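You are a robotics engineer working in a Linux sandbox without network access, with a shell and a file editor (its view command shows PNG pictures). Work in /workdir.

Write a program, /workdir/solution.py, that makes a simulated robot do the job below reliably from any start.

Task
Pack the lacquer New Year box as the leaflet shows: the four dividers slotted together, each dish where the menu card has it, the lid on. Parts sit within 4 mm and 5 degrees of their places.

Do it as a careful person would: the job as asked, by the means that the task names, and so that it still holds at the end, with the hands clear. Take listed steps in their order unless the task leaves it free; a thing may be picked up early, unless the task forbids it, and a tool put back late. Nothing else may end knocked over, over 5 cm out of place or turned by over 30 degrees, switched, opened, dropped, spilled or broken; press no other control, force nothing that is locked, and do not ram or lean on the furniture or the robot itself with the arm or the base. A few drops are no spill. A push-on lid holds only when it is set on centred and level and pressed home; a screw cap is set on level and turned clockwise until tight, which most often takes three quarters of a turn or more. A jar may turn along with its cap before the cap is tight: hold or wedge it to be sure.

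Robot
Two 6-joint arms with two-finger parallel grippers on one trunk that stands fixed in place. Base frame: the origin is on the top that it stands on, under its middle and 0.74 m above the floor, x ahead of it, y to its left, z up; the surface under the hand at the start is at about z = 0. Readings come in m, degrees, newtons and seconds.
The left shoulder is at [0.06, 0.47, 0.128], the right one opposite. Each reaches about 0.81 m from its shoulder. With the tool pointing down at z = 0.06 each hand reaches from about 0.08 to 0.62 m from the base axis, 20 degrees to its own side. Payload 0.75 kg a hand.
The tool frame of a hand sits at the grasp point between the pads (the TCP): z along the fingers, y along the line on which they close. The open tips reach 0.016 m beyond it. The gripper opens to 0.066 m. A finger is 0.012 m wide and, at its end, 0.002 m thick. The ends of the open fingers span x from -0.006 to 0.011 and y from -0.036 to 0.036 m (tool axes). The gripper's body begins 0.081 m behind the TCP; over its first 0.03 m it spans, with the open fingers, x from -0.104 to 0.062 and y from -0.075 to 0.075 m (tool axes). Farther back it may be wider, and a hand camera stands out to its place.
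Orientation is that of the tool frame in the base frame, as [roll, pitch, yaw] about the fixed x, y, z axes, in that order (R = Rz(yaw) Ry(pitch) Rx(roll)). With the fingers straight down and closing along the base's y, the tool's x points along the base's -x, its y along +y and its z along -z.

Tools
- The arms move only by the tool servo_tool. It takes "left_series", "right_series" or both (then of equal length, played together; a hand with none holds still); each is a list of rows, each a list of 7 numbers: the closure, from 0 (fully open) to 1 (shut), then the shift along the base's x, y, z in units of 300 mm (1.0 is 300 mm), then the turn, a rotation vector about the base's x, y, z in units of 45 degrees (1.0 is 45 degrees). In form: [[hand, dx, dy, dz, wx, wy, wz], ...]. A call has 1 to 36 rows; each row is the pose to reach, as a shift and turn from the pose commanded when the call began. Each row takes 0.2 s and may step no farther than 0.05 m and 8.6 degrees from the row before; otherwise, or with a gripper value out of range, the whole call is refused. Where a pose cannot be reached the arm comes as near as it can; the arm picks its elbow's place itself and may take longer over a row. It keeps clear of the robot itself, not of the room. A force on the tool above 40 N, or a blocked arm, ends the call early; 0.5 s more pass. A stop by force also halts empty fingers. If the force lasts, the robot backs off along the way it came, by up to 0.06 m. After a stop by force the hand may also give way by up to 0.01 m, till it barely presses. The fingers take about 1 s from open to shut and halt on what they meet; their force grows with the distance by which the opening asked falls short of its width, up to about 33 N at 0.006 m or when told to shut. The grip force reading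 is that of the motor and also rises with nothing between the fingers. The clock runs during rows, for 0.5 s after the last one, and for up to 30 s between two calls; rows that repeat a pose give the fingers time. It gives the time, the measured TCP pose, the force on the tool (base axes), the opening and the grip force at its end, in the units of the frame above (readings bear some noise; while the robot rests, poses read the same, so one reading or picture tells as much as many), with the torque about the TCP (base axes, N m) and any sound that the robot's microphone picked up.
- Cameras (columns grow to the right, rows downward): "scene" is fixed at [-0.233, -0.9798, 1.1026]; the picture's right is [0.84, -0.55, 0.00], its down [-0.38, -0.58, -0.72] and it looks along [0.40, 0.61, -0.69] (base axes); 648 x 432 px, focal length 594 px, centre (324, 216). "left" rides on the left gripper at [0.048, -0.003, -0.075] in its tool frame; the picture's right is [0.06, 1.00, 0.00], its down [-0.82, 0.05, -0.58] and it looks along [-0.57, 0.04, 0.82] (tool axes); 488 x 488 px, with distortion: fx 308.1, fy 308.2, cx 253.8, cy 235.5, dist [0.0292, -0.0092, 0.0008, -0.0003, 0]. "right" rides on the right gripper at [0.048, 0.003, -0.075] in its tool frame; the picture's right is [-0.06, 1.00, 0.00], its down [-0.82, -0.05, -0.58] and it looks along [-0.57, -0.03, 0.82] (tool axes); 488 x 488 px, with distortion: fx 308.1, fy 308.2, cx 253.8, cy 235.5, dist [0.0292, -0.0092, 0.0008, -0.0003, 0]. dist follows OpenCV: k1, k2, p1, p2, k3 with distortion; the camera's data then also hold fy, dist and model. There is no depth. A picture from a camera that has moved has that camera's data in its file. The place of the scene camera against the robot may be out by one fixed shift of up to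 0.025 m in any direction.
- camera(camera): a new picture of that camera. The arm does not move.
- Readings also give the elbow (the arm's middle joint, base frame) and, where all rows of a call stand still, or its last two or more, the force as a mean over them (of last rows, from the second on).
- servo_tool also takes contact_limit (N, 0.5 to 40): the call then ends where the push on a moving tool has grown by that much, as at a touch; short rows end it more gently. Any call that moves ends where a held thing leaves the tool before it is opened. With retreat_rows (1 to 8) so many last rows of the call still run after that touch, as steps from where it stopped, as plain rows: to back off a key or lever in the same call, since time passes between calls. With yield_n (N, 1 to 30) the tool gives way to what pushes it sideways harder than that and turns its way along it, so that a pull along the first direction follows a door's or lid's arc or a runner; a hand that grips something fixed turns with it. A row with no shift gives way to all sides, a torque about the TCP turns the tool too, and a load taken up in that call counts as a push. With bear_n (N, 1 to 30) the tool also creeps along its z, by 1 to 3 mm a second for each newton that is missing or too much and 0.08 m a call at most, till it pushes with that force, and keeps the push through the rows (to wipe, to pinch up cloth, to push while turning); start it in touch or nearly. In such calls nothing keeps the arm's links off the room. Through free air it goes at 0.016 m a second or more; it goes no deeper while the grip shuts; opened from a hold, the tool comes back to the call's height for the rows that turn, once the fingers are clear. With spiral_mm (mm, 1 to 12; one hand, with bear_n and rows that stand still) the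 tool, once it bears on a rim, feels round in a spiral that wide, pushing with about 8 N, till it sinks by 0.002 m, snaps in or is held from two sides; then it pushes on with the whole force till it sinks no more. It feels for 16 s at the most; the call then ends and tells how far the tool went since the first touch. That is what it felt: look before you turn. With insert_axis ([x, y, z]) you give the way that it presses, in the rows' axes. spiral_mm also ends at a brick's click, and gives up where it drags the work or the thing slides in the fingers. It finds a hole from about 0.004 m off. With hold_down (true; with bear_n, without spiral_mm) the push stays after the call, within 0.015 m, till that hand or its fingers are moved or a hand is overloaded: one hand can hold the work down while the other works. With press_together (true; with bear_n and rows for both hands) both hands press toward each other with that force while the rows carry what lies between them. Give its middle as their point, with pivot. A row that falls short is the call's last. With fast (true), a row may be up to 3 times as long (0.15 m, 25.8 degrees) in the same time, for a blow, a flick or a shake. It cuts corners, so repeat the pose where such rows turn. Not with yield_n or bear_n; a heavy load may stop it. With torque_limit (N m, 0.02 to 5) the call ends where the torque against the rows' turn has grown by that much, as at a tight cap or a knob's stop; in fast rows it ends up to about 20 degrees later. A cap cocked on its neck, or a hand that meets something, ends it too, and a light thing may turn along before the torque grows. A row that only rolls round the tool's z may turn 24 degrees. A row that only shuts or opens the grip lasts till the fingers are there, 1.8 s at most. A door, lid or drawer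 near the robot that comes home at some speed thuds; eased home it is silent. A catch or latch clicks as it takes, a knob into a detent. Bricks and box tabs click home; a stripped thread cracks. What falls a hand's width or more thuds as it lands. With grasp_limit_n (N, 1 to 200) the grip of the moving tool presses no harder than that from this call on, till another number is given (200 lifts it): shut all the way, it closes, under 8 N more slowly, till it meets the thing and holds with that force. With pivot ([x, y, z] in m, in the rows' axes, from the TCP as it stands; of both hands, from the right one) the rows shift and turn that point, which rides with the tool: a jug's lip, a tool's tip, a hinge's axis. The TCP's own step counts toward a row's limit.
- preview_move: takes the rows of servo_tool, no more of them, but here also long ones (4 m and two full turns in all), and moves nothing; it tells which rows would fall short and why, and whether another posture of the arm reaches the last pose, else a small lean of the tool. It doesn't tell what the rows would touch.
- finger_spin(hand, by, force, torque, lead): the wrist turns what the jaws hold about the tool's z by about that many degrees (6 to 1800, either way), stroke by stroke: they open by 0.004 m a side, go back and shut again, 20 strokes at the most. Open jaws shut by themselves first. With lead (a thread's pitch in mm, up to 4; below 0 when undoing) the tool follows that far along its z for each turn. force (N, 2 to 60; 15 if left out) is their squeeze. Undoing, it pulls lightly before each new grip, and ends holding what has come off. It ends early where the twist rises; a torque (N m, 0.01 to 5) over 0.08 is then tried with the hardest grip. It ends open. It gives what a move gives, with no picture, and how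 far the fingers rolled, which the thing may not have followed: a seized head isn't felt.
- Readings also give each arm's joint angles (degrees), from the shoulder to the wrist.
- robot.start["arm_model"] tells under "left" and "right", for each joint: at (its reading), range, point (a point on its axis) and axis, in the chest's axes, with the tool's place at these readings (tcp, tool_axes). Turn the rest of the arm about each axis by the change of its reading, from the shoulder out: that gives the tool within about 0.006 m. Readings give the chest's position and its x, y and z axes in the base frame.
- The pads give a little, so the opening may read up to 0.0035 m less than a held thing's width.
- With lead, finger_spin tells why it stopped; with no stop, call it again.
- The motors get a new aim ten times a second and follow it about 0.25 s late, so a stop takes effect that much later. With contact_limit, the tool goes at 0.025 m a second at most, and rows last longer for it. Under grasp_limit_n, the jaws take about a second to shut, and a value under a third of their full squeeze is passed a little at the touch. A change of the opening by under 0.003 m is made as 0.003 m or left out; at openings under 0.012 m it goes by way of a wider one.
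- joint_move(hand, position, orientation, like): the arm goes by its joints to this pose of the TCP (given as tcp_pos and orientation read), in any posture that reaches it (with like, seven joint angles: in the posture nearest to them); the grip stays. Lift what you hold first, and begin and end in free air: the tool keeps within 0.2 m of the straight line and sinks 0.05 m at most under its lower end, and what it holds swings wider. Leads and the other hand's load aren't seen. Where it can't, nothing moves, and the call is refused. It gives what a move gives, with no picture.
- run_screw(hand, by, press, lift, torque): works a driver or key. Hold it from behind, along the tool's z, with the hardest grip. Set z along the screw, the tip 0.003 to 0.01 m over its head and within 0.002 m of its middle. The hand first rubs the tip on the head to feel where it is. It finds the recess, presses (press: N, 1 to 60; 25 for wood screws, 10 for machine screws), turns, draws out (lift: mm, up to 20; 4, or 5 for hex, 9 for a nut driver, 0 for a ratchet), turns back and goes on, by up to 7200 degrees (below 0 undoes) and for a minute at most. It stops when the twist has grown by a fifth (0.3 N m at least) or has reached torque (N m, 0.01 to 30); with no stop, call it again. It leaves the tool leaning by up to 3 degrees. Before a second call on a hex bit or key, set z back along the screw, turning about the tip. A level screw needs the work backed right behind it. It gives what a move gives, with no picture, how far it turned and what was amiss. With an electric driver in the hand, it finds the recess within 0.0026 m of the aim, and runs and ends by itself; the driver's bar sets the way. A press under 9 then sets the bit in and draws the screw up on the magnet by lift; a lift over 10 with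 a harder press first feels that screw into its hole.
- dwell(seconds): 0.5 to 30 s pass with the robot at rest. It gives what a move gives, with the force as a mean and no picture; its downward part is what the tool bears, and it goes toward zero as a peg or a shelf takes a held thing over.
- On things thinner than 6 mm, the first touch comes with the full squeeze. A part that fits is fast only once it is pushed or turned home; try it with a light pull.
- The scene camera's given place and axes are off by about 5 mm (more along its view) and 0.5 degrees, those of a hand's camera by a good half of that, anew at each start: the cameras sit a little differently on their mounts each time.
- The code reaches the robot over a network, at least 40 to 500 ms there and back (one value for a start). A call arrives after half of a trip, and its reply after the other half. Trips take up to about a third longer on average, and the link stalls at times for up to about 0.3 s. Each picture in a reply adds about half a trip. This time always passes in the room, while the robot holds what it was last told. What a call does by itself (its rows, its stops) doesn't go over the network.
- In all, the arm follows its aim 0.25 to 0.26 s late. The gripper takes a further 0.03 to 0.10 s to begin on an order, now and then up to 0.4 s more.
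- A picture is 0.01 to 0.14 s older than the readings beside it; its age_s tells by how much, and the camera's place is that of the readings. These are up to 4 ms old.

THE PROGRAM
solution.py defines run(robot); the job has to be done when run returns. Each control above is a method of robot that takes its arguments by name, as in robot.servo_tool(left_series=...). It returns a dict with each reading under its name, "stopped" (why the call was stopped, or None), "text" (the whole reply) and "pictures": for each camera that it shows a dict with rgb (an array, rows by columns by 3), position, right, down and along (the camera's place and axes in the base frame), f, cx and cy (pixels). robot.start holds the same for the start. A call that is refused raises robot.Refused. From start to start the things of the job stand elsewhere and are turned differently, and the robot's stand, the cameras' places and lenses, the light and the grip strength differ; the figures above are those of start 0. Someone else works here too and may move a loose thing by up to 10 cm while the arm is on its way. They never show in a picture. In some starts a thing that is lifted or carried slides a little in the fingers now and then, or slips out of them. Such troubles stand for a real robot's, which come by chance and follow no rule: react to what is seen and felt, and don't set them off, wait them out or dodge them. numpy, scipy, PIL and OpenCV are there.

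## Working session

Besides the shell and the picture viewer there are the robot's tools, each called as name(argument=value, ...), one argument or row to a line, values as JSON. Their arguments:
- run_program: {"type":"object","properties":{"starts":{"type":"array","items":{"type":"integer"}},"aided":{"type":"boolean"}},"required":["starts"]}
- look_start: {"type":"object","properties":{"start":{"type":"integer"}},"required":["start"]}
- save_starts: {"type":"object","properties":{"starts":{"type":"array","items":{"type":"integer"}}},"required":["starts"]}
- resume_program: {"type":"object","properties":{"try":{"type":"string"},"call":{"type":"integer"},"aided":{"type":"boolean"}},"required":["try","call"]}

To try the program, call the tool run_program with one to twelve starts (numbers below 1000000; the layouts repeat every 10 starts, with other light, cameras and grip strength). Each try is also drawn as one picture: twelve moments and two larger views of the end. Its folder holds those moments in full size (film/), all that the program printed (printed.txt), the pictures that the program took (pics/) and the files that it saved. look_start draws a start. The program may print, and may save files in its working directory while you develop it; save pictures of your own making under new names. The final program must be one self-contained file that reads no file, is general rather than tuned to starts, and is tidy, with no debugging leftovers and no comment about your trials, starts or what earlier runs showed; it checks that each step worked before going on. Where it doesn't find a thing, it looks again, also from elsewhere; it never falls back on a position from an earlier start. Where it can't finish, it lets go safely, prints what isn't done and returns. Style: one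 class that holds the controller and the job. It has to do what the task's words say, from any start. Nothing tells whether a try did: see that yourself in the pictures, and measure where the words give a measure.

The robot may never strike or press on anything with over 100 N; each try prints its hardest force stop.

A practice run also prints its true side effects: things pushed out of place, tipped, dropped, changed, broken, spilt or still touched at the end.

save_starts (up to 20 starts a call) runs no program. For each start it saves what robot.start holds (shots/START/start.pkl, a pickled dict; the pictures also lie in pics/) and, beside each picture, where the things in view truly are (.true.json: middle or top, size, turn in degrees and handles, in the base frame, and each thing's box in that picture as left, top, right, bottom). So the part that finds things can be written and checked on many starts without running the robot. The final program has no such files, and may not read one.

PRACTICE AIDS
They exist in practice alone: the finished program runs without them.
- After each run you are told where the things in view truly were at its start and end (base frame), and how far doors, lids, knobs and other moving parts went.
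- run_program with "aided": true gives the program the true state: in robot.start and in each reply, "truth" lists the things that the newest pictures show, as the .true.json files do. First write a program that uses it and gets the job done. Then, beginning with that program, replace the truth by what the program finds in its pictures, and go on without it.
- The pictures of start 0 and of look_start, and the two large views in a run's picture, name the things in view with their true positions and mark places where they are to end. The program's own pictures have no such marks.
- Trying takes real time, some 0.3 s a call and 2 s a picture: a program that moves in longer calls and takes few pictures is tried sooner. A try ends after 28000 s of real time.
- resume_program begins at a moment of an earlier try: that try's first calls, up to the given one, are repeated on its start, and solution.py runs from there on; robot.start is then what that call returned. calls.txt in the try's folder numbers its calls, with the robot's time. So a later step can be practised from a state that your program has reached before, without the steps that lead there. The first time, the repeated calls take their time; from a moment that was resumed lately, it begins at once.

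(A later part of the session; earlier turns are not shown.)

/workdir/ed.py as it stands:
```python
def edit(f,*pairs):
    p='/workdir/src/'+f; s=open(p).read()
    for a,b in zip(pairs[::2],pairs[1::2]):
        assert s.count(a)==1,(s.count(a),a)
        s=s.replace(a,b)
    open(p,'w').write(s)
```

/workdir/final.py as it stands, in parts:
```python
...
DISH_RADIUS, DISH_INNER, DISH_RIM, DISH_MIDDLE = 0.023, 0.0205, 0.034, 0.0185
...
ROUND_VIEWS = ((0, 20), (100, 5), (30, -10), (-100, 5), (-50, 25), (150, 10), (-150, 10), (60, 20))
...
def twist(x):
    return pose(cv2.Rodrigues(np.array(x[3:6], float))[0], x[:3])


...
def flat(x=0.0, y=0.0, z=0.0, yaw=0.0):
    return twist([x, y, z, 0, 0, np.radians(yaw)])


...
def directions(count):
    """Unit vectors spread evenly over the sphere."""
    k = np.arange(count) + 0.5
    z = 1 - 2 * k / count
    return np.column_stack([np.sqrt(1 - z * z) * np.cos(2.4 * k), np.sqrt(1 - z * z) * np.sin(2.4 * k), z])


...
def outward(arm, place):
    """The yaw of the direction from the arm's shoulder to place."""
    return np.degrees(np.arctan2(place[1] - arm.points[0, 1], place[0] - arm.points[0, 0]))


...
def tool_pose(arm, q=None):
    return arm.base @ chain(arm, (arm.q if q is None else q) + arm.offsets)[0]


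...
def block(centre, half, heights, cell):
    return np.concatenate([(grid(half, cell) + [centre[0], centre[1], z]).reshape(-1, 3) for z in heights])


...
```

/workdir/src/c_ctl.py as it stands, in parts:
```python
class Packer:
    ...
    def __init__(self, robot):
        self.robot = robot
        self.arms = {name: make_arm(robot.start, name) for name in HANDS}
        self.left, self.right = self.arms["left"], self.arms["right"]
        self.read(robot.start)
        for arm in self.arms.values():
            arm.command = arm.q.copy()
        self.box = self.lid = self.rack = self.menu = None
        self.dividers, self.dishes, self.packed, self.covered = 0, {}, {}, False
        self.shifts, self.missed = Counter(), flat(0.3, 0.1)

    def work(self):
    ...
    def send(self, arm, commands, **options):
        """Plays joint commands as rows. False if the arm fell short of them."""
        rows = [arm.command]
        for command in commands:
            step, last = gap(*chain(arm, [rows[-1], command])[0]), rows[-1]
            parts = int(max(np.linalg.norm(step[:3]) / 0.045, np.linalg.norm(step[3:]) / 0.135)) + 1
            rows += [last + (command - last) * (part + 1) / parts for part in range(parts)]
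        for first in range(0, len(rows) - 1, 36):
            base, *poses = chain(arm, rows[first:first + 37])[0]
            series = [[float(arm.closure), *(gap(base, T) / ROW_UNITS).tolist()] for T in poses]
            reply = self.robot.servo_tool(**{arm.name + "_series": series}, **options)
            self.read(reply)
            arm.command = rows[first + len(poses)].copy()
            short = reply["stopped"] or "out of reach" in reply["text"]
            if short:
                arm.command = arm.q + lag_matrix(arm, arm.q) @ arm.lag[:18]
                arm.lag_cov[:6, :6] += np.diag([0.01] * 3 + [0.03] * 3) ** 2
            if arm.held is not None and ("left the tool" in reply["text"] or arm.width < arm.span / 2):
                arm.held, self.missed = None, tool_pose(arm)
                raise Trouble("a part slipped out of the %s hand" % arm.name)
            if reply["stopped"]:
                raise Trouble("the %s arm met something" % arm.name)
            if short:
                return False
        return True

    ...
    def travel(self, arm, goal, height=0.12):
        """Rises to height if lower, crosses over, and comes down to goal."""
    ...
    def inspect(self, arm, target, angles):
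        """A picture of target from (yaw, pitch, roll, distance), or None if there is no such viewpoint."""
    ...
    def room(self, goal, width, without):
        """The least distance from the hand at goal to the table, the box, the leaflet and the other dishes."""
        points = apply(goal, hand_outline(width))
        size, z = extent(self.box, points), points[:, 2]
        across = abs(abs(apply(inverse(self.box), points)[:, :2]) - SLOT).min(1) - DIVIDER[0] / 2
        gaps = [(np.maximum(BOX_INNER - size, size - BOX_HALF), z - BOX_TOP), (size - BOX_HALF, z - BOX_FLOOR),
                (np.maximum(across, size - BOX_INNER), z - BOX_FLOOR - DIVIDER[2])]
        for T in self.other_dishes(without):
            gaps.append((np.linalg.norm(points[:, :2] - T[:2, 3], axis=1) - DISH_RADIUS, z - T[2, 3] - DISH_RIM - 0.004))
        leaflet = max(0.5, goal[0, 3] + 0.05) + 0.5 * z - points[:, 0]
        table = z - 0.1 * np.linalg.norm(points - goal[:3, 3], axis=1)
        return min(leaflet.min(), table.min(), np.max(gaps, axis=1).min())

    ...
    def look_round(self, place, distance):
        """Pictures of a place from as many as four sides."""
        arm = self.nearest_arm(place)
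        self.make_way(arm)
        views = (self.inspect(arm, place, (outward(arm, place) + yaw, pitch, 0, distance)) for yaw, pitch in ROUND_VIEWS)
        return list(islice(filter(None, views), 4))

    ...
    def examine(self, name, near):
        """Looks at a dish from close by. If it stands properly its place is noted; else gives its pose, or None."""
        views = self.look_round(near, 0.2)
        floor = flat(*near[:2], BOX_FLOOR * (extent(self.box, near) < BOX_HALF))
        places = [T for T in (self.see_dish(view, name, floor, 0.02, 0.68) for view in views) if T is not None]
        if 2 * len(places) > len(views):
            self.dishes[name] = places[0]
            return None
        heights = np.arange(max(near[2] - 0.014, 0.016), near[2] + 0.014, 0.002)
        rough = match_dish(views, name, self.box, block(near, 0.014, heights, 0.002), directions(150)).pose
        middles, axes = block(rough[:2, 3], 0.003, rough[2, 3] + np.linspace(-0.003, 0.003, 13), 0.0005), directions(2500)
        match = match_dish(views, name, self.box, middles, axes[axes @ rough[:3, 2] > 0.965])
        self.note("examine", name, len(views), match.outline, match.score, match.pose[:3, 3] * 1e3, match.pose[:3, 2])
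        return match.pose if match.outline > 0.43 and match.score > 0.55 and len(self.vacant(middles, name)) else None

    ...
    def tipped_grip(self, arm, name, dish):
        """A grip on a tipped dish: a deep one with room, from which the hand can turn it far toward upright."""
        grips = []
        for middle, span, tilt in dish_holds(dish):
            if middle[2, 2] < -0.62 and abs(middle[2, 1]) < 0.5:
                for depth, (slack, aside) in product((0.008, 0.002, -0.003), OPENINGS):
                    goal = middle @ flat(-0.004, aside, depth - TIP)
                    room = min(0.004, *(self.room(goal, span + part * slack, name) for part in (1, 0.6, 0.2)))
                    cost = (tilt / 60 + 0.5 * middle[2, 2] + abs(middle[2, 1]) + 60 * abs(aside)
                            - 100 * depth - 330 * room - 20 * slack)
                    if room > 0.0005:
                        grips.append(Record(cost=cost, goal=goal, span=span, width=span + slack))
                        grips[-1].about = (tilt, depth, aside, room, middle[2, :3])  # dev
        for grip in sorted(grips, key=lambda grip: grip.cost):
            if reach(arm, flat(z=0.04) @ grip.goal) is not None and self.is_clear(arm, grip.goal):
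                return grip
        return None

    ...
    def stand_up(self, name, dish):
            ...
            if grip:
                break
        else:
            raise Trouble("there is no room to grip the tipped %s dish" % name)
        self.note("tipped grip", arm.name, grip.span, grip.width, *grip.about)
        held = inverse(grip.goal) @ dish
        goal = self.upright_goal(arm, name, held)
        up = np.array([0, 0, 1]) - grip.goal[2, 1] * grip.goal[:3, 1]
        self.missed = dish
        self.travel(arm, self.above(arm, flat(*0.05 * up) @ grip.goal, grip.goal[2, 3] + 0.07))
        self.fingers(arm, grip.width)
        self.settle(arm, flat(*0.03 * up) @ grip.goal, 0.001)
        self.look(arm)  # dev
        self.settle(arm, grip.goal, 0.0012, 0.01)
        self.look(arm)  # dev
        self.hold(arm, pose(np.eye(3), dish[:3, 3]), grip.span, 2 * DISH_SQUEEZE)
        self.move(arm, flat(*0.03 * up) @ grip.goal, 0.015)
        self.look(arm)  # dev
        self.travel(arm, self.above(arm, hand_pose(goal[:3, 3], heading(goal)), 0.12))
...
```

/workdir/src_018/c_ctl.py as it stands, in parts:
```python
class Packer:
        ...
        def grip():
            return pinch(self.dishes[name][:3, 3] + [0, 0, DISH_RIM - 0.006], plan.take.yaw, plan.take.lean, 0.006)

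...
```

```bash
cd /workdir; cat src/a_geom.py
```

```text
"""Packs the lacquer New Year box: four dividers, nine dishes as on the menu card, the lid.

The arms' readings are some degrees off, so each arm first calibrates itself on its own pictures
of the box and the lid. Every part is then measured from close by before it is gripped or set down.
"""
from collections import Counter
from contextlib import suppress
from itertools import islice, product
from types import SimpleNamespace as Record

import cv2
import numpy as np
from scipy.optimize import linear_sum_assignment
from scipy.spatial.transform import Rotation

HANDS = ("left", "right")
JOINTS = [0, 1, 3, 4, 5, 6]
OPEN, TIP = 0.066, 0.016
ROW_UNITS = np.array([0.3] * 3 + [np.pi / 4] * 3)
MOUNTS = {"left": [0.048, -0.003, -0.075, -0.48941, -0.46269, 1.45936],
          "right": [0.048, 0.003, -0.075, -0.46869, -0.49862, 1.57512]}
SIGHT = np.array([-0.4, 0, 0.917])
ERROR_SPREAD = np.r_[np.radians([1, 1, 1, 4, 4, 4]), 0.002, 0.002, 0.004, [0.005] * 3, [0.006] * 3, [0.008] * 3]
# Outline of a finger as its own camera sees it: tool axes, y counted from the pad.
FINGER = np.array([[9.4, -0.1, 14.6], [0.3, -0.2, 15.4], [-27.8, 7.4, -62.5], [-27.8, 97.4, -62.5],
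                   [18.4, 80.6, -29.5], [18.4, 20.6, -29.5], [9.2, 1.3, 16.9]]) * 1e-3

BOX_HALF, BOX_INNER, BOX_TOP, BOX_STRIPE, BOX_FLOOR = 0.106, 0.1006, 0.052, 0.043, 0.006
LID_LINE, LID_TOP, KNOB_TOP, LID_SEAT = 0.0955, 0.0138, 0.036, 0.046
DISH_RADIUS, DISH_INNER, DISH_RIM, DISH_MIDDLE = 0.023, 0.0205, 0.034, 0.0185
# A dish's rings about its middle: the foot, the end of the taper, the rim's outer and inner edge.
DISH_RINGS = np.array([[(radius * np.cos(a), radius * np.sin(a), z - DISH_MIDDLE) for a in np.radians(range(0, 360, 10))]
                       for radius, z in ((0.017, 0), (0.023, 0.018), (0.023, DISH_RIM), (DISH_INNER, DISH_RIM))])
DIVIDER = np.array([0.004, 0.199, 0.024])
SLOT, CELL, RACK_FLOOR = 0.0334, 0.0672, 0.005
RACK = {-0.045: "gold", -0.015: "gold", 0.015: "black", 0.045: "black"}
SEATS = [(SLOT, 0, BOX_FLOOR, 0), (-SLOT, 0, BOX_FLOOR, 0), (0, SLOT, BOX_FLOOR, 90), (0, -SLOT, BOX_FLOOR, 90)]
CELLS = [(row * CELL, column * CELL, BOX_FLOOR) for row in (1, 0, -1) for column in (1, 0, -1)]
ORDER = (2, 1, 0, 5, 4, 3, 8, 7, 6)
DIVIDER_GRIP, DISH_GRIP, KNOB_GRIP = 0.0032, 0.0447, 0.031
# Grips on a divider that the arm's own foot forces off its middle: distance from the middle, outward lean.
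OFF_CENTRE = ((0.015, 15), (0.03, 20), (0.045, 15), (0.045, 30), (0.055, 15), (0.055, 30), (0.062, 30), (0.069, 15),
              (0.069, 30), (0.076, 15), (0.076, 30), (0.083, 15))
# Openings for a tipped dish: how much wider than the dish, and how far off its middle.
OPENINGS = ((0.02, 0), (0.009, 0), (0.009, 0.003), (0.009, -0.003), (0.014, 0.0055), (0.014, -0.0055))
# Ways to shift and turn a part that rests on an edge of its seat: x, y, yaw.
WIGGLES = ((0, 0.0015, 1), (0, -0.0015, -1), (0.0015, 0.001, 0), (-0.0015, -0.001, 0), (0, -0.002, 2), (0, 0.002, -2))
# Views over the dishes' side of the table: the point looked at; yaw, pitch, roll and distance.
TABLE_VIEWS = (
    ((0.25, 0.03), (-100, 15, 0, 0.28)), ((0.25, 0.15), (-50, 20, 0, 0.3)), ((0.4, 0.15), (0, 15, 0, 0.3)),
    ((0.44, 0.05), (-45, 5, 8, 0.25)), ((0.25, 0.17), (-130, 25, 0, 0.24)), ((0.2, 0.3), (0, 30, 0, 0.32)),
    ((0.4, 0.3), (0, 30, 0, 0.32)), ((0.15, 0.05), (0, 15, 0, 0.32)), ((0.2, 0.05), (-90, 15, 0, 0.32)),
    ((0.25, 0.35), (-135, 30, 0, 0.32)), ((0.5, 0.25), (-135, 30, 0, 0.32)), ((0.55, -0.05), (-45, 15, 0, 0.32)))
# Views round one place: yaw, counted from the arm's own direction, and pitch.
ROUND_VIEWS = ((0, 20), (100, 5), (30, -10), (-100, 5), (-50, 25), (150, 10), (-150, 10), (60, 20))
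SEARCH_PLACES = [np.array([x, y]) for x in (0.17, 0.39, 0.55) for y in (-0.33, -0.11, 0.11, 0.33)]
TRIES = 6
DISH_SQUEEZE = 8
PLANAR = [0.003, 0.003, 0.0004, 0.002, 0.002, 0.02]
OUTWARD = np.array([[0, 1, 0], [-1, 0, 0], [0, -1, 0], [1, 0, 0]])
# A dish from above: the colours of its rim, of the shaded ring inside that, and of the food.
DISHES = {
    "bean": [226, 226, 220, 92, 93, 87, 61, 60, 58],
    "chestnut": [106, 127, 181, 47, 51, 67, 186, 163, 70],
    "fish cake": [114, 165, 106, 52, 71, 42, 184, 135, 146],
    "kelp": [211, 196, 88, 100, 88, 31, 100, 101, 73],
    "lotus root": [216, 155, 92, 174, 139, 108, 209, 197, 169],
    "omelette": [147, 112, 157, 103, 81, 59, 230, 218, 130],
    "pea": [216, 182, 186, 107, 90, 70, 106, 153, 63],
    "prawn": [95, 174, 168, 48, 86, 77, 144, 153, 128],
    "roe": [178, 173, 161, 122, 73, 55, 168, 80, 48],
}
# Its disc on the menu card: the colours of the ring and of the spot, in percent of the card's.
DISCS = {
    "bean": [108, 110, 114, 26, 25, 28],
    "chestnut": [29, 40, 78, 101, 77, 27],
    "fish cake": [33, 64, 40, 108, 58, 80],
    "kelp": [112, 101, 35, 31, 34, 30],
    "lotus root": [103, 58, 31, 109, 109, 100],
    "omelette": [51, 38, 73, 109, 97, 42],
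    "pea": [109, 75, 92, 51, 80, 36],
    "prawn": [29, 78, 86, 110, 57, 39],
    "roe": [72, 79, 84, 114, 46, 32],
}


class Trouble(Exception):
    """A step that could not be done."""


# ---------------------------------------------------------------- poses and kinematics

def pose(rotation, position):
    T = np.eye(4)
    T[:3, :3], T[:3, 3] = rotation, position
    return T


def twist(x):
    return pose(cv2.Rodrigues(np.array(x[3:6], float))[0], x[:3])


def untwist(T):
    return np.r_[T[:3, 3], cv2.Rodrigues(T[:3, :3].copy())[0].ravel()]


def inverse(T):
    return pose(T[:3, :3].T, -T[:3, :3].T @ T[:3, 3])


def apply(T, points):
    return np.asarray(points) @ T[:3, :3].T + T[:3, 3]


def flat(x=0.0, y=0.0, z=0.0, yaw=0.0):
    return twist([x, y, z, 0, 0, np.radians(yaw)])


def heading(T):
    return np.degrees(np.arctan2(-T[0, 1], T[1, 1]))


def wrap(angle):
    return (angle + 180) % 360 - 180


def level(T, z=0.0):
    return flat(T[0, 3], T[1, 3], z, heading(T))


def facing(axis, position=(0, 0, 0)):
    """A frame with its z along axis and its y level."""
    axis = axis / np.linalg.norm(axis)
    side = np.cross([1e-6, 2e-6, 1], axis)
    side /= np.linalg.norm(side)
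    return pose(np.column_stack([np.cross(side, axis), side, axis]), position)


def directions(count):
    """Unit vectors spread evenly over the sphere."""
    k = np.arange(count) + 0.5
    z = 1 - 2 * k / count
    return np.column_stack([np.sqrt(1 - z * z) * np.cos(2.4 * k), np.sqrt(1 - z * z) * np.sin(2.4 * k), z])


def extent(T, points):
    """Half the side of the square about T on which each point lies, seen from above."""
    return abs(apply(inverse(T), points)[..., :2]).max(-1)


def hand_pose(position, yaw=0.0, pitch=0.0, roll=0.0):
    """Fingers down; at yaw 0 they close along y and the camera looks ahead."""
    turn = Rotation.from_euler("ZYX", [yaw, pitch, roll], degrees=True).as_matrix()
    return pose(turn @ np.diag([-1.0, 1.0, -1.0]), position)


def gap(A, B):
    """Shift and rotation vector from A to B in base axes."""
    return np.r_[B[:3, 3] - A[:3, 3], Rotation.from_matrix(B[:3, :3] @ A[:3, :3].T).as_rotvec()]


def apart(A, B):
    return np.linalg.norm(A[:2, 3] - B[:2, 3])


def pinch(point, yaw, pitch, depth):
    """The hand's pose with the middle of the pads at point and the tips that much deeper."""
    return hand_pose(point, yaw, pitch) @ flat(-0.004, 0, depth - TIP)


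def dish_pinch(dish, yaw, lean):
    return pinch(dish[:3, 3] + [0, 0, DISH_RIM - 0.007], yaw, lean, 0.008)


def dish_holds(dish):
    """Ways to hold a dish, across it or end to end: the hand's axes at the pads, the width held, the tilt left."""
    for spin in range(0, 360, 15):
        for waist, turn in product((0.0075, 0.002), range(-180, 180, 10)):
            yield (dish @ flat(z=waist, yaw=spin) @ twist([0, 0, 0, 0, np.radians(180 + turn), 0]), 0.044,
                   max(abs(turn - np.clip(turn, -45, 35)), 15) + 15 * (waist < 0.005))
        for side in (1, -1):
            yield dish @ flat(yaw=spin) @ twist([0, 0, 0, side * np.pi / 2, 0, 0]) @ flat(z=-0.009), 0.035, 90


def knob_pinch(lid):
    return pinch(apply(lid, [0, 0, KNOB_TOP - 0.008]), heading(lid) + 45, 0, 0.01)


def along(divider):
    """The hand's yaw, of the two along a divider, that suits the wrist better."""
    return min((heading(divider) + 90, heading(divider) - 90), key=lambda yaw: abs(wrap(yaw - 30)))


def hand_outline(width):
    """Points on the fingers' outer edges, on the camera and under the gripper's body."""
    fingers = [[x, side * (width / 2 + 0.002 + 0.42 * h), TIP - h] for h in np.arange(0, 0.08, 0.003)
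               for x in (-0.36 * h, 0.0045, 0.0095 + 0.2 * h) for side in (1, -1)]
    body = [[x, y, -0.081] for x in np.linspace(-0.104, 0.062, 12) for y in np.linspace(-0.075, 0.075, 7)]
    return np.array(fingers + body + [[x, y, -0.1 + 0.58 * x] for x in (0.05, 0.07) for y in (-0.025, 0, 0.025)])


def make_arm(start, name):
    model, chest = start["arm_model"][name], np.array(start["chest position"])
    axes = np.array(model["axis"], float)[JOINTS]
    axes /= np.linalg.norm(axes, axis=1)[:, None]
    points = np.array(model["point"])[JOINTS] + chest
    screws = np.zeros((6, 4, 4))
    for screw, axis, point in zip(screws, axes, points):
        screw[:3, :3], screw[:3, 3] = np.cross(np.eye(3), axis), -np.cross(axis, point)
    tool = pose(Rotation.from_matrix(np.array(model["tool_axes"]).T).as_matrix(), np.array(model["tcp"]) + chest)
    arm = Record(
        name=name, home=np.radians(model["at"])[JOINTS], limits=np.radians(model["range"])[JOINTS],
        axes=axes, points=points, screws=screws, tool=tool, closure=0.0, held=None, span=0.0, taken=None,
        errors=np.zeros(18), calibrated=False,
        lag=np.r_[0, 0, 0.008, np.zeros(9), np.radians([0, -0.85, -0.3, -0.8, -0.4, 0]),
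                  np.radians([0.13, 0.95, 0.45, 0.12, 0.2, 0.15])],
        lag_cov=np.diag(np.r_[[0.003] * 3, np.radians([1.0] * 3 + [0.1] * 6 + [0.3] * 6),
                              np.radians([0.05, 0.2, 0.12, 0.05, 0.06, 0.06])] ** 2))
    arm.offsets, arm.mount, arm.base = arm_errors(arm, arm.errors)
    return arm


def outward(arm, place):
    """The yaw of the direction from the arm's shoulder to place."""
    return np.degrees(np.arctan2(place[1] - arm.points[0, 1], place[0] - arm.points[0, 0]))


def arm_errors(arm, x):
    """Joint offsets, camera mount and the stand's misplacement, from their 18 numbers."""
    foot = flat(*arm.points[0, :2])
    return x[:6], twist(x[6:12]) @ twist(MOUNTS[arm.name]), foot @ twist(x[12:18]) @ inverse(foot)


def chain(arm, q):
    """Tool pose, joint axes and points on them, for one or many postures."""
    angle = (np.asarray(q) - arm.home)[..., None, None]
    steps = np.eye(4) + np.sin(angle) * arm.screws + (1 - np.cos(angle)) * (arm.screws @ arm.screws)
    frames = [steps[..., 0, :, :]]
    for joint in range(1, 6):
        frames.append(frames[-1] @ steps[..., joint, :, :])
    frames = np.stack(frames, -3)
    axes = (frames[..., :3, :3] @ arm.axes[..., None])[..., 0]
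    points = (frames[..., :3, :3] @ arm.points[..., None])[..., 0] + frames[..., :3, 3]
    return frames[..., 5, :, :] @ arm.tool, axes, points


def jacobian(T, axes, points):
    return np.vstack([np.cross(axes, T[:3, 3] - points).T, axes.T])


def tool_pose(arm, q=None):
    return arm.base @ chain(arm, (arm.q if q is None else q) + arm.offsets)[0]


def posture(arm, goal, seed):
    """Joint readings at which the tool truly is at goal, or None."""
    q, goal = seed.copy(), inverse(arm.base) @ goal
    for _ in range(40):
        state = chain(arm, q + arm.offsets)
        miss = gap(state[0], goal)
        if abs(miss).max() < 1e-6:
            return q
        J = jacobian(*state)
        step = np.linalg.solve(J.T @ J + 1e-6 * np.eye(6), J.T @ miss)
        q += step * min(1, 0.4 / abs(step).max())
    return None


def reach(arm, goal, margin=3.0):
    """A posture for goal that keeps clear of the joints' limits and of a stretched elbow or wrist, or None."""
    for seed in (arm.q, arm.home):
        q = posture(arm, goal, seed)
        if q is not None:
            q[5] = (q[5] + np.pi) % (2 * np.pi) - np.pi
            room = np.degrees(np.minimum(q - arm.limits[:, 0], arm.limits[:, 1] - q))
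            if room.min() > margin and (np.degrees(q[[2, 4]]) > [15 + 2 * margin, 5 + margin]).all():
                return q
    return None


def route(arm, goal, end, shares):
    """Postures on the straight way to goal; a held thing only turns about the vertical through its middle."""
    here, centre = tool_pose(arm), np.zeros(3) if arm.held is None else arm.held[:3, 3]
    wound = np.degrees((end - arm.q)[[0, 5]] @ arm.axes[[0, 5], 2])
    turn = wound + wrap(heading(goal) - heading(here) - wound)
    rest = gap(here, flat(yaw=-turn) @ goal)[3:]
    for t in shares:
        middle = arm.q + t * (end - arm.q)
        T = tool_pose(arm, middle) if arm.held is None else flat(yaw=t * turn) @ twist(np.r_[0, 0, 0, t * rest]) @ here
        T[:3, 3] = (1 - t) * apply(here, centre) + t * apply(goal, centre) - T[:3, :3] @ centre
        q = posture(arm, T, middle)
        yield middle if q is None else q


def lag_matrix(arm, q):
    """How the command leads the joints: by a fixed offset of the tool, a drift and gravity's pull."""
    T, axes, points = chain(arm, q)
    lever = (np.cross((points[4] + T[:3, 3]) / 2 - points, [0, 0, -1.0]) * axes).sum(1) / 0.3
    frame = np.eye(6)
    frame[3:, 3:] = T[:3, :3]
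    return np.hstack([-np.linalg.solve(jacobian(T, axes, points), frame), np.eye(6), np.diag(lever)])
```

```bash
cd /workdir; grep -n "tipped grip\|examine\|TROUBLE\|width\|MARK" runs/030_start83/out.txt | tail -60 | cut -c1-220; cat res.sh; cat exp_rec.py; cat t5.py
```

```text
6:883 examine omelette 4 0.5911 0.8511 [ 336.13 -236.03   32.  ] [0.98 0.18 0.04]
7:884 tipped grip right 0.035 0.044 90 0.008 0 0.004 [-0.    0.04 -1.  ]
11:897 width 0.0365
18:922 examine omelette 4 0.6365 0.882 [278.8   -5.62  23.5 ] [-0.91  0.41  0.03]
19:925 tipped grip right 0.044 0.064 25 0.008 0 0.004 [-0.48 -0.   -0.88]
23:939 width 0.0446
24:942 TROUBLE row 13 steps farther than a row can; nothing moved
32:1001 examine omelette 4 0.6107 0.8562 [278.8   -4.12  23.5 ] [-0.91  0.41  0.03]
33:1004 tipped grip right 0.044 0.064 25 0.008 0 0.004 [-0.48 -0.   -0.88]
37:1018 width 0.0445
38:1021 TROUBLE row 17 steps farther than a row can; nothing moved
46:1080 examine omelette 4 0.6254 0.8714 [279.8   -2.62  23.  ] [-0.91  0.41  0.03]
47:1083 tipped grip right 0.044 0.064 25 0.008 0 0.004 [-0.48 -0.   -0.88]
51:1099 width 0.0445
64:1163 width 0.0452
73:MARK 108 packed 1188 t=1853
79:1200 width 0.0454
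89:1235 width 0.0454
92:MARK 109 dropped 1241 t=1915
98:1284 examine prawn 4 0.7113 0.9117 [ 312.77 -149.88   30.5 ] [ 0.16 -0.94  0.32]
99:1285 tipped grip right 0.044 0.058 15 0.008 -0.0055 0.004 [ 0.2  -0.   -0.98]
103:1294 width 0.0482
104:1294 TROUBLE the right hand missed its grip
110:1341 examine prawn 4 0.7406 0.9414 [ 311.77 -150.38   31.  ] [ 0.16 -0.94  0.32]
111:1342 tipped grip right 0.044 0.058 15 0.008 -0.0055 0.004 [ 0.2  -0.   -0.98]
115:1351 width 0.0482
116:1351 TROUBLE the right hand missed its grip
122:1398 examine prawn 4 0.7367 0.9362 [ 310.77 -150.88   30.5 ] [ 0.16 -0.94  0.32]
123:1399 tipped grip right 0.044 0.058 15 0.008 -0.0055 0.004 [ 0.2  -0.   -0.98]
127:1410 width 0.0482
128:1410 TROUBLE the right hand missed its grip
134:1457 examine prawn 4 0.7482 0.9469 [ 309.77 -151.88   31.  ] [ 0.16 -0.94  0.32]
135:1458 tipped grip right 0.044 0.064 15 0.008 0 0.003 [ 0.2  -0.   -0.98]
139:1468 width 0.0484
140:1468 TROUBLE the right hand missed its grip
146:1515 examine prawn 4 0.6985 0.8972 [ 311.27 -150.88   30.5 ] [ 0.16 -0.94  0.32]
147:1516 tipped grip right 0.044 0.058 15 0.008 -0.0055 0.004 [ 0.2  -0.   -0.98]
151:1527 width 0.0482
152:1527 TROUBLE the right hand missed its grip
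158:1574 examine prawn 4 0.7249 0.9237 [ 309.27 -150.88   30.  ] [ 0.16 -0.94  0.32]
159:1575 tipped grip right 0.044 0.064 15 0.008 0 0.0033 [ 0.2  -0.   -0.98]
163:1584 width 0.0484
164:1584 TROUBLE the right hand missed its grip
# usage: res.sh checkpoint 'python statements'
cat > /workdir/solution.py <<P
import sys; sys.path.insert(0,'/workdir')
from spy import *
import traceback
def run(robot):
    sys.stdout=open('out.txt','w',buffering=1); s=Dev(robot,'/workdir/runs/$1'); t=time.time()
    try:
$(echo "${2:-s.work()}" | sed 's/^/        /')
    except Exception: traceback.print_exc(file=sys.stdout)
    finally: s.save(); print('WALL',time.time()-t)
P
from exp_drop import *
def tell(s,name):
    s.robot.camera(camera='scene'); t=s.robot.truth[name+' dish']; q=apply(s.G,t['centre'])
    print('  TRUTH',name,q*1e3,'box',apply(inverse(s.box),q)*1e3,'tilt',t['tilt'],'listed',any(u['name']==t['name'] for u in s.robot.seen))
def rec(s,seed,modes,first=0):
    rng=np.random.default_rng(seed)
    for number,mode in list(zip(ORDER,modes))[first:]:
        name=s.menu[number]
        try:
            if mode in 'bt':
                try: arm,p=drop(s,name,dict(b='box',t='table')[mode],rng,flat(*CELLS[number])); s.missed=flat(*p)
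                except Trouble as e:
                    print('REAL',e)
                    for arm in s.arms.values(): s.let_go(arm)
                print('DROP',name,number,mode); tell(s,name); s.mark('dropped')
            s.attempt(s.pack_dish,number); print('PACKED',name); tell(s,name); s.mark('packed')
        except (Trouble,s.robot.Refused) as e:
            print('FAILED',name,e); tell(s,name)
            for arm in s.arms.values(): s.let_go(arm)
            t=s.robot.truth[name+' dish']; q=apply(s.G,t['centre'])
            return
def full(s,modes):
    for st in [(s.survey_right,),(s.survey_menu,)]+[(s.pack_divider,k) for k in range(4)]:
        s.attempt(*st); s.mark(st[0].__name__[5:] if st[0].__name__!='pack_divider' else 'div')
        if s.skip==2: s.G=gauge(s)
    s.attempt(s.survey_dishes); s.skip=99; s.mark('dishes seen')
    rec(s,int(os.getcwd().split('start')[-1]),modes)
# how often is there a grip for a dish lying somewhere in a cell?
from spy import *
n,d=pickle.load(open('runs/029_start83/ck_107.pkl','rb')); s=Dev.__new__(Dev); s.__dict__.update(d); s.is_clear=lambda a,g:True; s.note=lambda *a:0
rng=np.random.default_rng(0)
for k in range(24):
    num=[2,5,0,7,8,4][k%6]; c=np.array(CELLS[num]); s.packed={s.menu[j]:flat(*CELLS[j]) for j in ORDER[:ORDER.index(num)]}
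    while True:
        a=rng.choice([0,90,180,270])+rng.normal(0,18); T=facing(np.array([np.cos(np.radians(a)),np.sin(np.radians(a)),rng.choice([0,0,.32])]),c+[*rng.uniform(-.015,.015,2),.023])
        r=apply(T,DISH_RINGS).reshape(-1,3)-c
        if abs(r[:,:2]).max()<.0325: break
    t=time.time(); g=s.tipped_grip(s.right,s.menu[num],s.box@T); t=time.time()-t
    print(num,round(a),(T[:2,3]-c[:2])*1e3,g and (g.span,round(g.width,3),*np.round(g.about[:4],4).tolist(),g.about[4]),'%.1fs'%t,flush=True)
```

```bash
cd /workdir; cat > /tmp/e1.py <<'P'
from ed import edit
edit('c_ctl.py',
"""            parts = int(max(np.linalg.norm(step[:3]) / 0.045, np.linalg.norm(step[3:]) / 0.135)) + 1
""",
"""            parts = 1 + int(max(np.linalg.norm(step[:3]) / 0.045, np.linalg.norm(step[3:]) / 0.135,
                                abs(command - last).max() / 0.2))
""",
"""                    room = min(0.004, *(self.room(goal, span + part * slack, name) for part in (1, 0.6, 0.2)))
""",
"""                    widths = np.arange(span + slack, span - 2 * abs(aside) - 0.012, -0.008)
                    room = min(0.004, *(self.room(goal, width, name) for width in widths))
""")
edit('a_geom.py',
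"""    \"\"\"Postures on the straight way to goal; a held thing only turns about the vertical through its middle.\"\"\"
""",
"""    \"\"\"Postures on the straight way to goal; a held thing that is to stay level turns about its own vertical.\"\"\"
""",
"""    for t in shares:
        middle = arm.q + t * (end - arm.q)
        T = tool_pose(arm, middle) if arm.held is None else flat(yaw=t * turn) @ twist(np.r_[0, 0, 0, t * rest]) @ here
""",
"""    steady = arm.held is not None and np.linalg.norm(rest) < 0.25
    for t in shares:
        middle = arm.q + t * (end - arm.q)
        T = flat(yaw=t * turn) @ twist(np.r_[0, 0, 0, t * rest]) @ here if steady else tool_pose(arm, middle)
""")
P
PYTHONPATH=/workdir python3 /tmp/e1.py; sh build.sh; timeout 500 python3 t5.py; sh res.sh 030_start83/ck_109.pkl 's.attempt(s.pack_dish,4); import exp_rec; exp_rec.tell(s,s.menu[4])'; awk 'length>120{print FILENAME": "FNR}' final.py
```

```text
2 7 [3.2  6.88] (0.044, 0.053, 25.0, -0.003, 0.0, 0.0036, array([ 0.04, -0.  , -1.  ])) 6.4s
5 -6 [-6.01 -2.32] (0.044, 0.053, 35.0, -0.003, 0.0, 0.0018, array([-0.14, -0.25, -0.96])) 7.1s
0 115 [5.12 4.42] (0.035, 0.044, 90.0, 0.008, 0.003, 0.003, array([ 0.5 , -0.  , -0.87])) 6.0s
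7 94 [ 5.65 -3.33] (0.044, 0.053, 15.0, -0.003, -0.003, 0.003, array([ 0.21,  0.  , -0.98])) 7.1s
8 280 [ 0.76 -5.69] (0.044, 0.053, 45.0, -0.003, 0.003, 0.001, array([-0., -0., -1.])) 6.4s
4 207 [ 2.83 -4.86] (0.035, 0.044, 90.0, 0.008, 0.0, 0.004, array([ 0.26,  0.  , -0.97])) 6.1s
2 24 [ 8.61 -7.82] (0.035, 0.044, 90.0, 0.002, -0.003, 0.0028, array([-0.71,  0.  , -0.71])) 5.4s
5 79 [-0.   -2.24] (0.044, 0.053, 15.0, 0.002, 0.003, 0.0007, array([ 0.5 ,  0.  , -0.87])) 6.1s
0 272 [7.74 0.38] (0.044, 0.053, 15.0, -0.003, 0.0, 0.0009, array([ 0.15,  0.48, -0.87])) 6.7s
7 2 [2.58 1.62] (0.035, 0.044, 90.0, 0.002, 0.0, 0.004, array([-0.,  0., -1.])) 6.1s
8 -5 [-6.78  6.08] (0.044, 0.053, 45.0, -0.003, 0.003, 0.002, array([-0., -0., -1.])) 6.1s
4 171 [-9.18  0.78] (0.035, 0.055, 90.0, 0.002, 0.0, 0.004, array([ 0.,  0., -1.])) 6.1s
2 261 [ 5.18 -9.15] (0.044, 0.053, 35.0, -0.003, 0.0, 0.0008, array([ 0.17,  0.26, -0.95])) 5.3s
5 81 [ 6.33 -1.19] (0.044, 0.053, 15.0, 0.002, 0.0, 0.0037, array([ 0.2 , -0.25, -0.95])) 6.4s
0 172 [-12.22   2.36] (0.035, 0.055, 90.0, 0.002, 0.0, 0.004, array([ 0.,  0., -1.])) 5.8s
7 302 [-3.55 -5.23] (0.035, 0.044, 90.0, 0.008, 0.003, 0.004, array([ 0.26, -0.  , -0.97])) 6.2s
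8 174 [-0.43 -2.32] (0.035, 0.044, 90.0, 0.008, -0.003, 0.0034, array([-0.  , -0.3 , -0.95])) 7.0s
4 258 [ 8.9  -8.24] (0.044, 0.053, 15.0, 0.002, 0.003, 0.004, array([ 0.2 ,  0.25, -0.95])) 6.7s
2 270 [ 7.33 10.56] (0.035, 0.055, 90.0, 0.002, 0.0, 0.004, array([-0.,  0., -1.])) 5.2s
5 78 [-2.29  2.59] (0.035, 0.044, 90.0, 0.008, 0.0, 0.0031, array([ 0.26, -0.  , -0.97])) 5.9s
0 282 [5.52 9.71] (0.044, 0.053, 55.0, -0.003, -0.003, 0.0006, array([-0.17,  0.26, -0.95])) 5.7s
7 202 [0.96 9.4 ] (0.035, 0.044, 90.0, 0.008, 0.0, 0.0028, array([-0.5 ,  0.  , -0.87])) 6.0s
8 5 [-8.33  1.73] (0.044, 0.053, 15.0, -0.003, 0.003, 0.0025, array([ 0.21, -0.  , -0.98])) 6.2s
4 96 [6.5  4.38] (0.035, 0.044, 90.0, 0.008, -0.003, 0.004, array([ 0.,  0., -1.])) 5.5s
final.py: 32
final.py: 1202
final.py: 1365
final.py: 1400
```

```bash
cd /workdir; cat > /tmp/e2.py <<'P'
from ed import edit
edit('c_ctl.py',
"""        self.shifts, self.missed = Counter(), flat(0.3, 0.1)
""",
"""        self.shifts, self.holds, self.missed = Counter(), Counter(), flat(0.3, 0.1)
""",
"""                            - 100 * depth - 330 * room - 20 * slack)
""",
"""                            - 100 * depth - 330 * room - 20 * slack + 0.6 * self.holds[name, span])
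""",
"""        self.missed = dish
        self.travel(""",
"""        self.missed = dish
        self.holds[name, grip.span] += 1
        self.travel(""",
"""        \"\"\"A grip on a tipped dish: a deep one with room, from which the hand can turn it far toward upright.\"\"\"
""",
"""        \"\"\"A grip on a tipped dish: deep, with room, of a kind not yet tried, and apt to turn it far toward upright.\"\"\"
""",
"""        views = (self.inspect(arm, place, (outward(arm, place) + yaw, pitch, 0, distance)) for yaw, pitch in ROUND_VIEWS)
""",
"""        ahead = outward(arm, place)
        views = (self.inspect(arm, place, (ahead + yaw, pitch, 0, distance)) for yaw, pitch in ROUND_VIEWS)
""",
"""        middles, axes = block(rough[:2, 3], 0.003, rough[2, 3] + np.linspace(-0.003, 0.003, 13), 0.0005), directions(2500)
""",
"""        middles = block(rough[:2, 3], 0.003, rough[2, 3] + np.linspace(-0.003, 0.003, 13), 0.0005)
        axes = directions(2500)
""",
"""            gaps.append((np.linalg.norm(points[:, :2] - T[:2, 3], axis=1) - DISH_RADIUS, z - T[2, 3] - DISH_RIM - 0.004))
""",
"""            beside = np.linalg.norm(points[:, :2] - T[:2, 3], axis=1) - DISH_RADIUS
            gaps.append((beside, z - T[2, 3] - DISH_RIM - 0.004))
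""")
edit('a_geom.py',
"""DISH_RINGS = np.array([[(radius * np.cos(a), radius * np.sin(a), z - DISH_MIDDLE) for a in np.radians(range(0, 360, 10))]
                       for radius, z in ((0.017, 0), (0.023, 0.018), (0.023, DISH_RIM), (DISH_INNER, DISH_RIM))])
""",
"""DISH_RINGS = np.array([[(r * np.cos(a), r * np.sin(a), z - DISH_MIDDLE) for a in np.radians(range(0, 360, 10))]
                       for r, z in ((0.017, 0), (0.023, 0.018), (0.023, DISH_RIM), (DISH_INNER, DISH_RIM))])
""")
P
PYTHONPATH=/workdir python3 /tmp/e2.py; sh build.sh; awk 'length>120{print FILENAME": "FNR}' final.py; cat spy.py | head -80; sed -n 266,290p src/c_ctl.py; python3 -m pyflakes final.py
```

```text
import os,sys,pickle,time; sys.path.insert(0,'/workdir')
import main
from main import *
np.set_printoptions(precision=2,suppress=True,linewidth=200)
U=np.r_[[1e3]*3,[57.3]*3]
class Spy:
    def __init__(s,robot,n=0): s.r=robot; s.start=robot.start; s.n=n; s.log=[]; s.truth={t['name']:t for t in robot.start.get('truth') or []}; s.Refused=robot.Refused; s.t=0; s.seen=[]
    def __getattr__(s,k):
        def f(**kw):
            o=getattr(s.r,k)(**kw); s.n+=1; s.t=o.get('time',s.t)
            s.log.append((s.n,k,kw,{a:b for a,b in o.items() if a!='pictures'}))
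            if o.get('truth'): s.seen=o['truth']
            for t in o.get('truth') or []: s.truth[t['name']]=t
            if k not in('camera','preview_move'):
                odd=[l for l in o['text'].split('\n') if l and not l.startswith(('stops so far','left_','right_','time','chest','left joints','right joints','truth'))]
                odd=[l for l in odd if 'stops so far' not in l]
                if odd or o['stopped']: print('NOTE',s.n,odd)
            return o
        return f
class Dev(Packer):
    def __init__(s,robot,resume=None):
        if resume:
            n,d=pickle.load(open(resume,'rb')); s.shifts,s.missed=Counter(),flat(.3,.1); s.__dict__.update(d); s.robot=Spy(robot,n)
        else:
            s.shots=[]; super().__init__(Spy(robot)); s.shots=[]
    def look(s,arm):
        o=s.robot.camera(camera=arm.name); p=o['pictures'][arm.name]
        s.shots.append(dict(n=s.robot.n,hand=arm.name,pic={k:v for k,v in p.items() if k!='rgb'},q=arm.q.copy(),width=arm.width,errors=arm.errors.copy(),cal=arm.calibrated,base=arm.base.copy(),held=None if arm.held is None else arm.held.copy(),truth=o.get('truth')))
        f=s.shots[-1]['file']=os.path.abspath('s%03d_%s.png'%(s.robot.n,arm.name[0])); cv2.imwrite(f,np.asarray(p['rgb'])[:,:,::-1])
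        if getattr(s,'tell',None): show_truth(s,*s.tell)
        return make_view(p,arm)
    def note(s,*w): print(s.robot.n,*[round(float(x),4) if isinstance(x,(float,np.floating)) else x for x in w])
    def mark(s,name):
        s.skip+=1
        pickle.dump((s.robot.n,{k:v for k,v in s.__dict__.items() if k!='robot'}),open('ck_%s.pkl'%('survey' if s.skip==2 else s.skip),'wb')); print('MARK',s.skip,name,s.robot.n,'t=%.0f'%s.robot.t)
        if 'divider' in name: show_truth(s,'divider')
        if 'check' in name: show_truth(s,'dish')
        if 'lid on' in name: show_truth(s,'lid')
    def save(s):
        pickle.dump(dict(shots=s.shots,arms=s.arms,log=s.robot.log,state={k:v for k,v in s.__dict__.items() if k not in('robot','shots')}),open('log.pkl','wb'))

def cal(a): return 'dq %s mount %s base %s'%(np.degrees(a.offsets),a.errors[6:12]*U,a.errors[12:]*U)
def show_truth(s,*keys):
    B=s.robot.truth.get('lacquer box')
    for t in s.robot.seen if B else ():
        if any(k in t['name'] for k in keys):
            T=inverse(flat(*B['centre'][:2],0,B['yaw']+90))@flat(*t['centre'],t['yaw']+90)
            if abs(T[:2,3]).max()<.13 or t['foot_top_z'][0]>.007 or t['tilt']: print('   TRUE',t['name'],T[:3,3]*1e3,round(heading(T)),'tilt',t['tilt'],t['foot_top_z'])
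            return np.concatenate(seen + [x / spread])

        x = np.r_[arm.errors, np.zeros(3 * len(names))]
        for tolerance in (1e3, 30, 10, 5, 5, 5):
            miss = misfit(x)
            J = np.array([misfit(x + d) - miss for d in np.eye(len(x)) * 1e-6]).T / 1e-6
            misfits = np.linalg.norm(miss[:size].reshape(-1, 6), axis=1)
            weights = np.r_[np.repeat(1 / np.sqrt(1 + (misfits / tolerance) ** 2), 6), np.ones(len(miss) - size)]
            x = x - np.linalg.lstsq(J * weights[:, None], miss * weights, rcond=None)[0]
        arm.errors = x[:18]
        arm.offsets, arm.mount, arm.base = arm_errors(arm, x)
        shift = self.box @ inverse(things(x)["box"]) if arm is self.left else np.eye(4)
        arm.base = shift @ arm.base
        return {name: shift @ T for name, T in things(x).items()}, misfits

    def inspect(self, arm, target, angles):
        """A picture of target from (yaw, pitch, roll, distance), or None if there is no such viewpoint."""
        goal = self.viewpoint(arm, np.r_[target[:2], 0.03], *angles)
        if goal is None:
            return None
        self.travel(arm, goal)
        if arm.closure:
            self.fingers(arm, OPEN)
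        return self.look(arm)
python3.13: No module named pyflakes
```

resume_program(
  try="030_start83",
  call=1241,
  aided=true,
)

```text
start 83: the program ran to its end; ended at 2026 s after 43 calls; force stops 0; side effects: none; picture: runs/031_start83/film.png
truly, at the start (base frame, m): lacquer box middle [0.329, -0.163, 0.026], turned -80.0 degrees; gold divider middle [0.194, -0.443, 0.017], turned -81.0 degrees; black divider middle [0.254, -0.434, 0.017], turned -81.0 degrees; gold divider middle [0.224, -0.438, 0.017], turned -81.0 degrees; black divider middle [0.283, -0.429, 0.017], turned -81.0 degrees; bean dish middle [0.354, 0.048, 0.019], turned -74.0 degrees; chestnut dish middle [0.173, 0.148, 0.019], turned -31.0 degrees; pea dish middle [0.436, 0.117, 0.019], turned -5.0 degrees; fish cake dish middle [0.204, 0.008, 0.019], turned 65.0 degrees; prawn dish middle [0.421, 0.193, 0.019], turned 81.0 degrees; omelette dish middle [0.272, 0.084, 0.019], turned 93.0 degrees; kelp dish middle [0.433, 0.02, 0.019], turned 155.0 degrees; lotus root dish middle [0.256, 0.156, 0.019], turned -158.0 degrees; roe dish middle [0.347, 0.125, 0.019], turned -130.0 degrees; lacquer lid middle [0.45, -0.441, 0.018], turned -98.0 degrees; leaflet middle [0.603, 0.039, 0.133], turned -82.0 degrees
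truly, at the end (base frame, m): lacquer box middle [0.331, -0.162, 0.026], turned -79.0 degrees; gold divider middle [0.365, -0.155, 0.018], turned -79.0 degrees; black divider middle [0.325, -0.128, 0.018], turned -169.0 degrees; gold divider middle [0.298, -0.168, 0.018], turned -79.0 degrees; black divider middle [0.337, -0.195, 0.018], turned -169.0 degrees; chestnut dish middle [0.173, 0.148, 0.019], turned -31.0 degrees; pea dish middle [0.436, 0.117, 0.019], turned -5.0 degrees; fish cake dish middle [0.204, 0.008, 0.019], turned 65.0 degrees; prawn dish middle [0.33, -0.154, 0.029], turned 40.0 degrees; omelette dish middle [0.343, -0.226, 0.025], turned 28.0 degrees; kelp dish middle [0.385, -0.084, 0.025], turned 108.0 degrees; lotus root dish middle [0.397, -0.148, 0.025], turned 167.0 degrees; roe dish middle [0.411, -0.215, 0.025], turned 90.0 degrees; lacquer lid middle [0.45, -0.441, 0.018], turned -98.0 degrees; spinner nut middle [0.237, 0.45, 0.013], turned -90.0 degrees; oil cup middle [0.307, 0.49, 0.015], turned -90.0 degrees
```

```bash
cd /workdir; cat runs/031_start83/out.txt | cut -c1-200 | tail -40
```

```text
1276 likely prawn [ 0.33 -0.13] 0.7364 [ 0.33 -0.15  0.03]
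1284 see prawn
1284 see prawn 0.6878 5.6132 5.6132 [-0.37 -1.04]
1284 see prawn
1284 see prawn
1284 examine prawn 4 0.7483 0.9458 [ 323.77 -153.38   31.  ] [ 0.29 -0.91  0.3 ]
Traceback (most recent call last):
  File "solution.py", line 7, in run
    s.attempt(s.pack_dish,4); import exp_rec; exp_rec.tell(s,s.menu[4])
    ~~~~~~~~~^^^^^^^^^^^^^^^
  File "/workdir/main.py", line 725, in attempt
    return step(*what)
  File "/workdir/main.py", line 1342, in pack_dish
    self.find_dish(name)
    ~~~~~~~~~~~~~~^^^^^^
  File "/workdir/main.py", line 1441, in find_dish
    self.stand_up(name, dish)
    ~~~~~~~~~~~~~^^^^^^^^^^^^
  File "/workdir/main.py", line 1487, in stand_up
    grip = self.tipped_grip(arm, name, dish)
  File "/workdir/main.py", line 1457, in tipped_grip
    - 100 * depth - 330 * room - 20 * slack + 0.6 * self.holds[name, span])
                                                    ^^^^^^^^^^
AttributeError: 'Dev' object has no attribute 'holds'. Did you mean: 'hold'?
WALL 101.17055821418762
```

```bash
cd /workdir; sed -i 's/s.shifts,s.missed=Counter(),flat(.3,.1)/s.shifts,s.holds,s.missed=Counter(),Counter(),flat(.3,.1)/' spy.py; cat solution.py
```

```text
import sys; sys.path.insert(0,'/workdir')
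from spy import *
import traceback
def run(robot):
    sys.stdout=open('out.txt','w',buffering=1); s=Dev(robot,'/workdir/runs/030_start83/ck_109.pkl'); t=time.time()
    try:
        s.attempt(s.pack_dish,4); import exp_rec; exp_rec.tell(s,s.menu[4])
    except Exception: traceback.print_exc(file=sys.stdout)
    finally: s.save(); print('WALL',time.time()-t)
```

resume_program(
  try="030_start83",
  call=1241,
  aided=true,
)

```text
start 83: the program ran to its end; ended at 2170 s after 151 calls; force stops 0; side effects: none; picture: runs/032_start83/film.png
truly, at the start (base frame, m): lacquer box middle [0.329, -0.163, 0.026], turned -80.0 degrees; gold divider middle [0.194, -0.443, 0.017], turned -81.0 degrees; black divider middle [0.254, -0.434, 0.017], turned -81.0 degrees; gold divider middle [0.224, -0.438, 0.017], turned -81.0 degrees; black divider middle [0.283, -0.429, 0.017], turned -81.0 degrees; bean dish middle [0.354, 0.048, 0.019], turned -74.0 degrees; chestnut dish middle [0.173, 0.148, 0.019], turned -31.0 degrees; pea dish middle [0.436, 0.117, 0.019], turned -5.0 degrees; fish cake dish middle [0.204, 0.008, 0.019], turned 65.0 degrees; prawn dish middle [0.421, 0.193, 0.019], turned 81.0 degrees; omelette dish middle [0.272, 0.084, 0.019], turned 93.0 degrees; kelp dish middle [0.433, 0.02, 0.019], turned 155.0 degrees; lotus root dish middle [0.256, 0.156, 0.019], turned -158.0 degrees; roe dish middle [0.347, 0.125, 0.019], turned -130.0 degrees; lacquer lid middle [0.45, -0.441, 0.018], turned -98.0 degrees; leaflet middle [0.603, 0.039, 0.133], turned -82.0 degrees
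truly, at the end (base frame, m): lacquer box middle [0.331, -0.162, 0.026], turned -79.0 degrees; gold divider middle [0.365, -0.155, 0.018], turned -79.0 degrees; black divider middle [0.325, -0.128, 0.018], turned -169.0 degrees; gold divider middle [0.298, -0.168, 0.018], turned -79.0 degrees; black divider middle [0.337, -0.195, 0.018], turned -169.0 degrees; bean dish middle [0.354, 0.048, 0.019], turned -74.0 degrees; chestnut dish middle [0.173, 0.148, 0.019], turned -31.0 degrees; pea dish middle [0.436, 0.117, 0.019], turned -5.0 degrees; fish cake dish middle [0.204, 0.008, 0.019], turned 65.0 degrees; prawn dish middle [0.331, -0.161, 0.025], turned 106.0 degrees; omelette dish middle [0.343, -0.226, 0.025], turned 28.0 degrees; kelp dish middle [0.385, -0.084, 0.025], turned 108.0 degrees; lotus root dish middle [0.397, -0.148, 0.025], turned 167.0 degrees; roe dish middle [0.411, -0.215, 0.025], turned 90.0 degrees; lacquer lid middle [0.45, -0.441, 0.018], turned -98.0 degrees; spinner nut middle [0.237, 0.45, 0.013], turned -90.0 degrees
```

```bash
cd /workdir; grep -v "settle\|approach" runs/032_start83/out.txt | cut -c1-200 | tail -60; cp final.py solution.py; cp final.py final_v1.py
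```

```text
1276 likely prawn [ 0.33 -0.13] 0.7365 [ 0.33 -0.15  0.03]
1284 see prawn
1284 see prawn 0.681 5.5795 5.5795 [-0.45 -1.48]
1284 see prawn
1284 see prawn
1284 examine prawn 4 0.7549 0.9524 [ 323.77 -153.38   31.  ] [ 0.29 -0.91  0.3 ]
1285 tipped grip right 0.044 0.053 15 0.002 -0.003 0.004 [-0.36 -0.25 -0.9 ]
1292 upright goal 35 -150 tilt 15.0 [0.25 0.08]
1303 width 0.045
1315 lower -0.004 [ 0.17 -2.23 -5.11 -7.05 -2.12  1.93]
1330 see prawn 0.943 2.494 2.494 [-2.28 -7.99]
1330 see prawn 0.9443 2.151 2.151 [-2.25 -7.91]
1330 see prawn 0.855 1.6636 1.6636 [-1.86 -7.96]
1330 see prawn 0.9104 1.8306 1.8306 [-2.6  -7.99]
1354 plan prawn right [0.25 0.08] [ 0.32 -0.16] 15 (176, 14.3) (56, 3.8)
1359 see prawn 0.9271 4.0429 4.0429 [0.26 0.96]
1363 see prawn 0.9223 4.5952 4.5952 [-0.22  0.14]
1366 see prawn 0.8931 4.9217 4.9217 [-0.02  0.11]
1367 width 0.0452
1381 lower -0.003 [-0.78 -0.37 -2.73 -2.8   3.57  1.44]
1387 see prawn 0.9591 4.1029 4.1029 [1.1  0.29]
1391 track box 146 0.9359 [ 0.09 -0.09  0.9 ]
1391 see prawn 0.9418 2.5006 2.5006 [-0.34 -0.17]
  TRUTH prawn [ 324.56 -160.03   25.  ] box [ 0.43  1.18 25.  ] tilt 0 listed True
WALL 240.55762267112732
```

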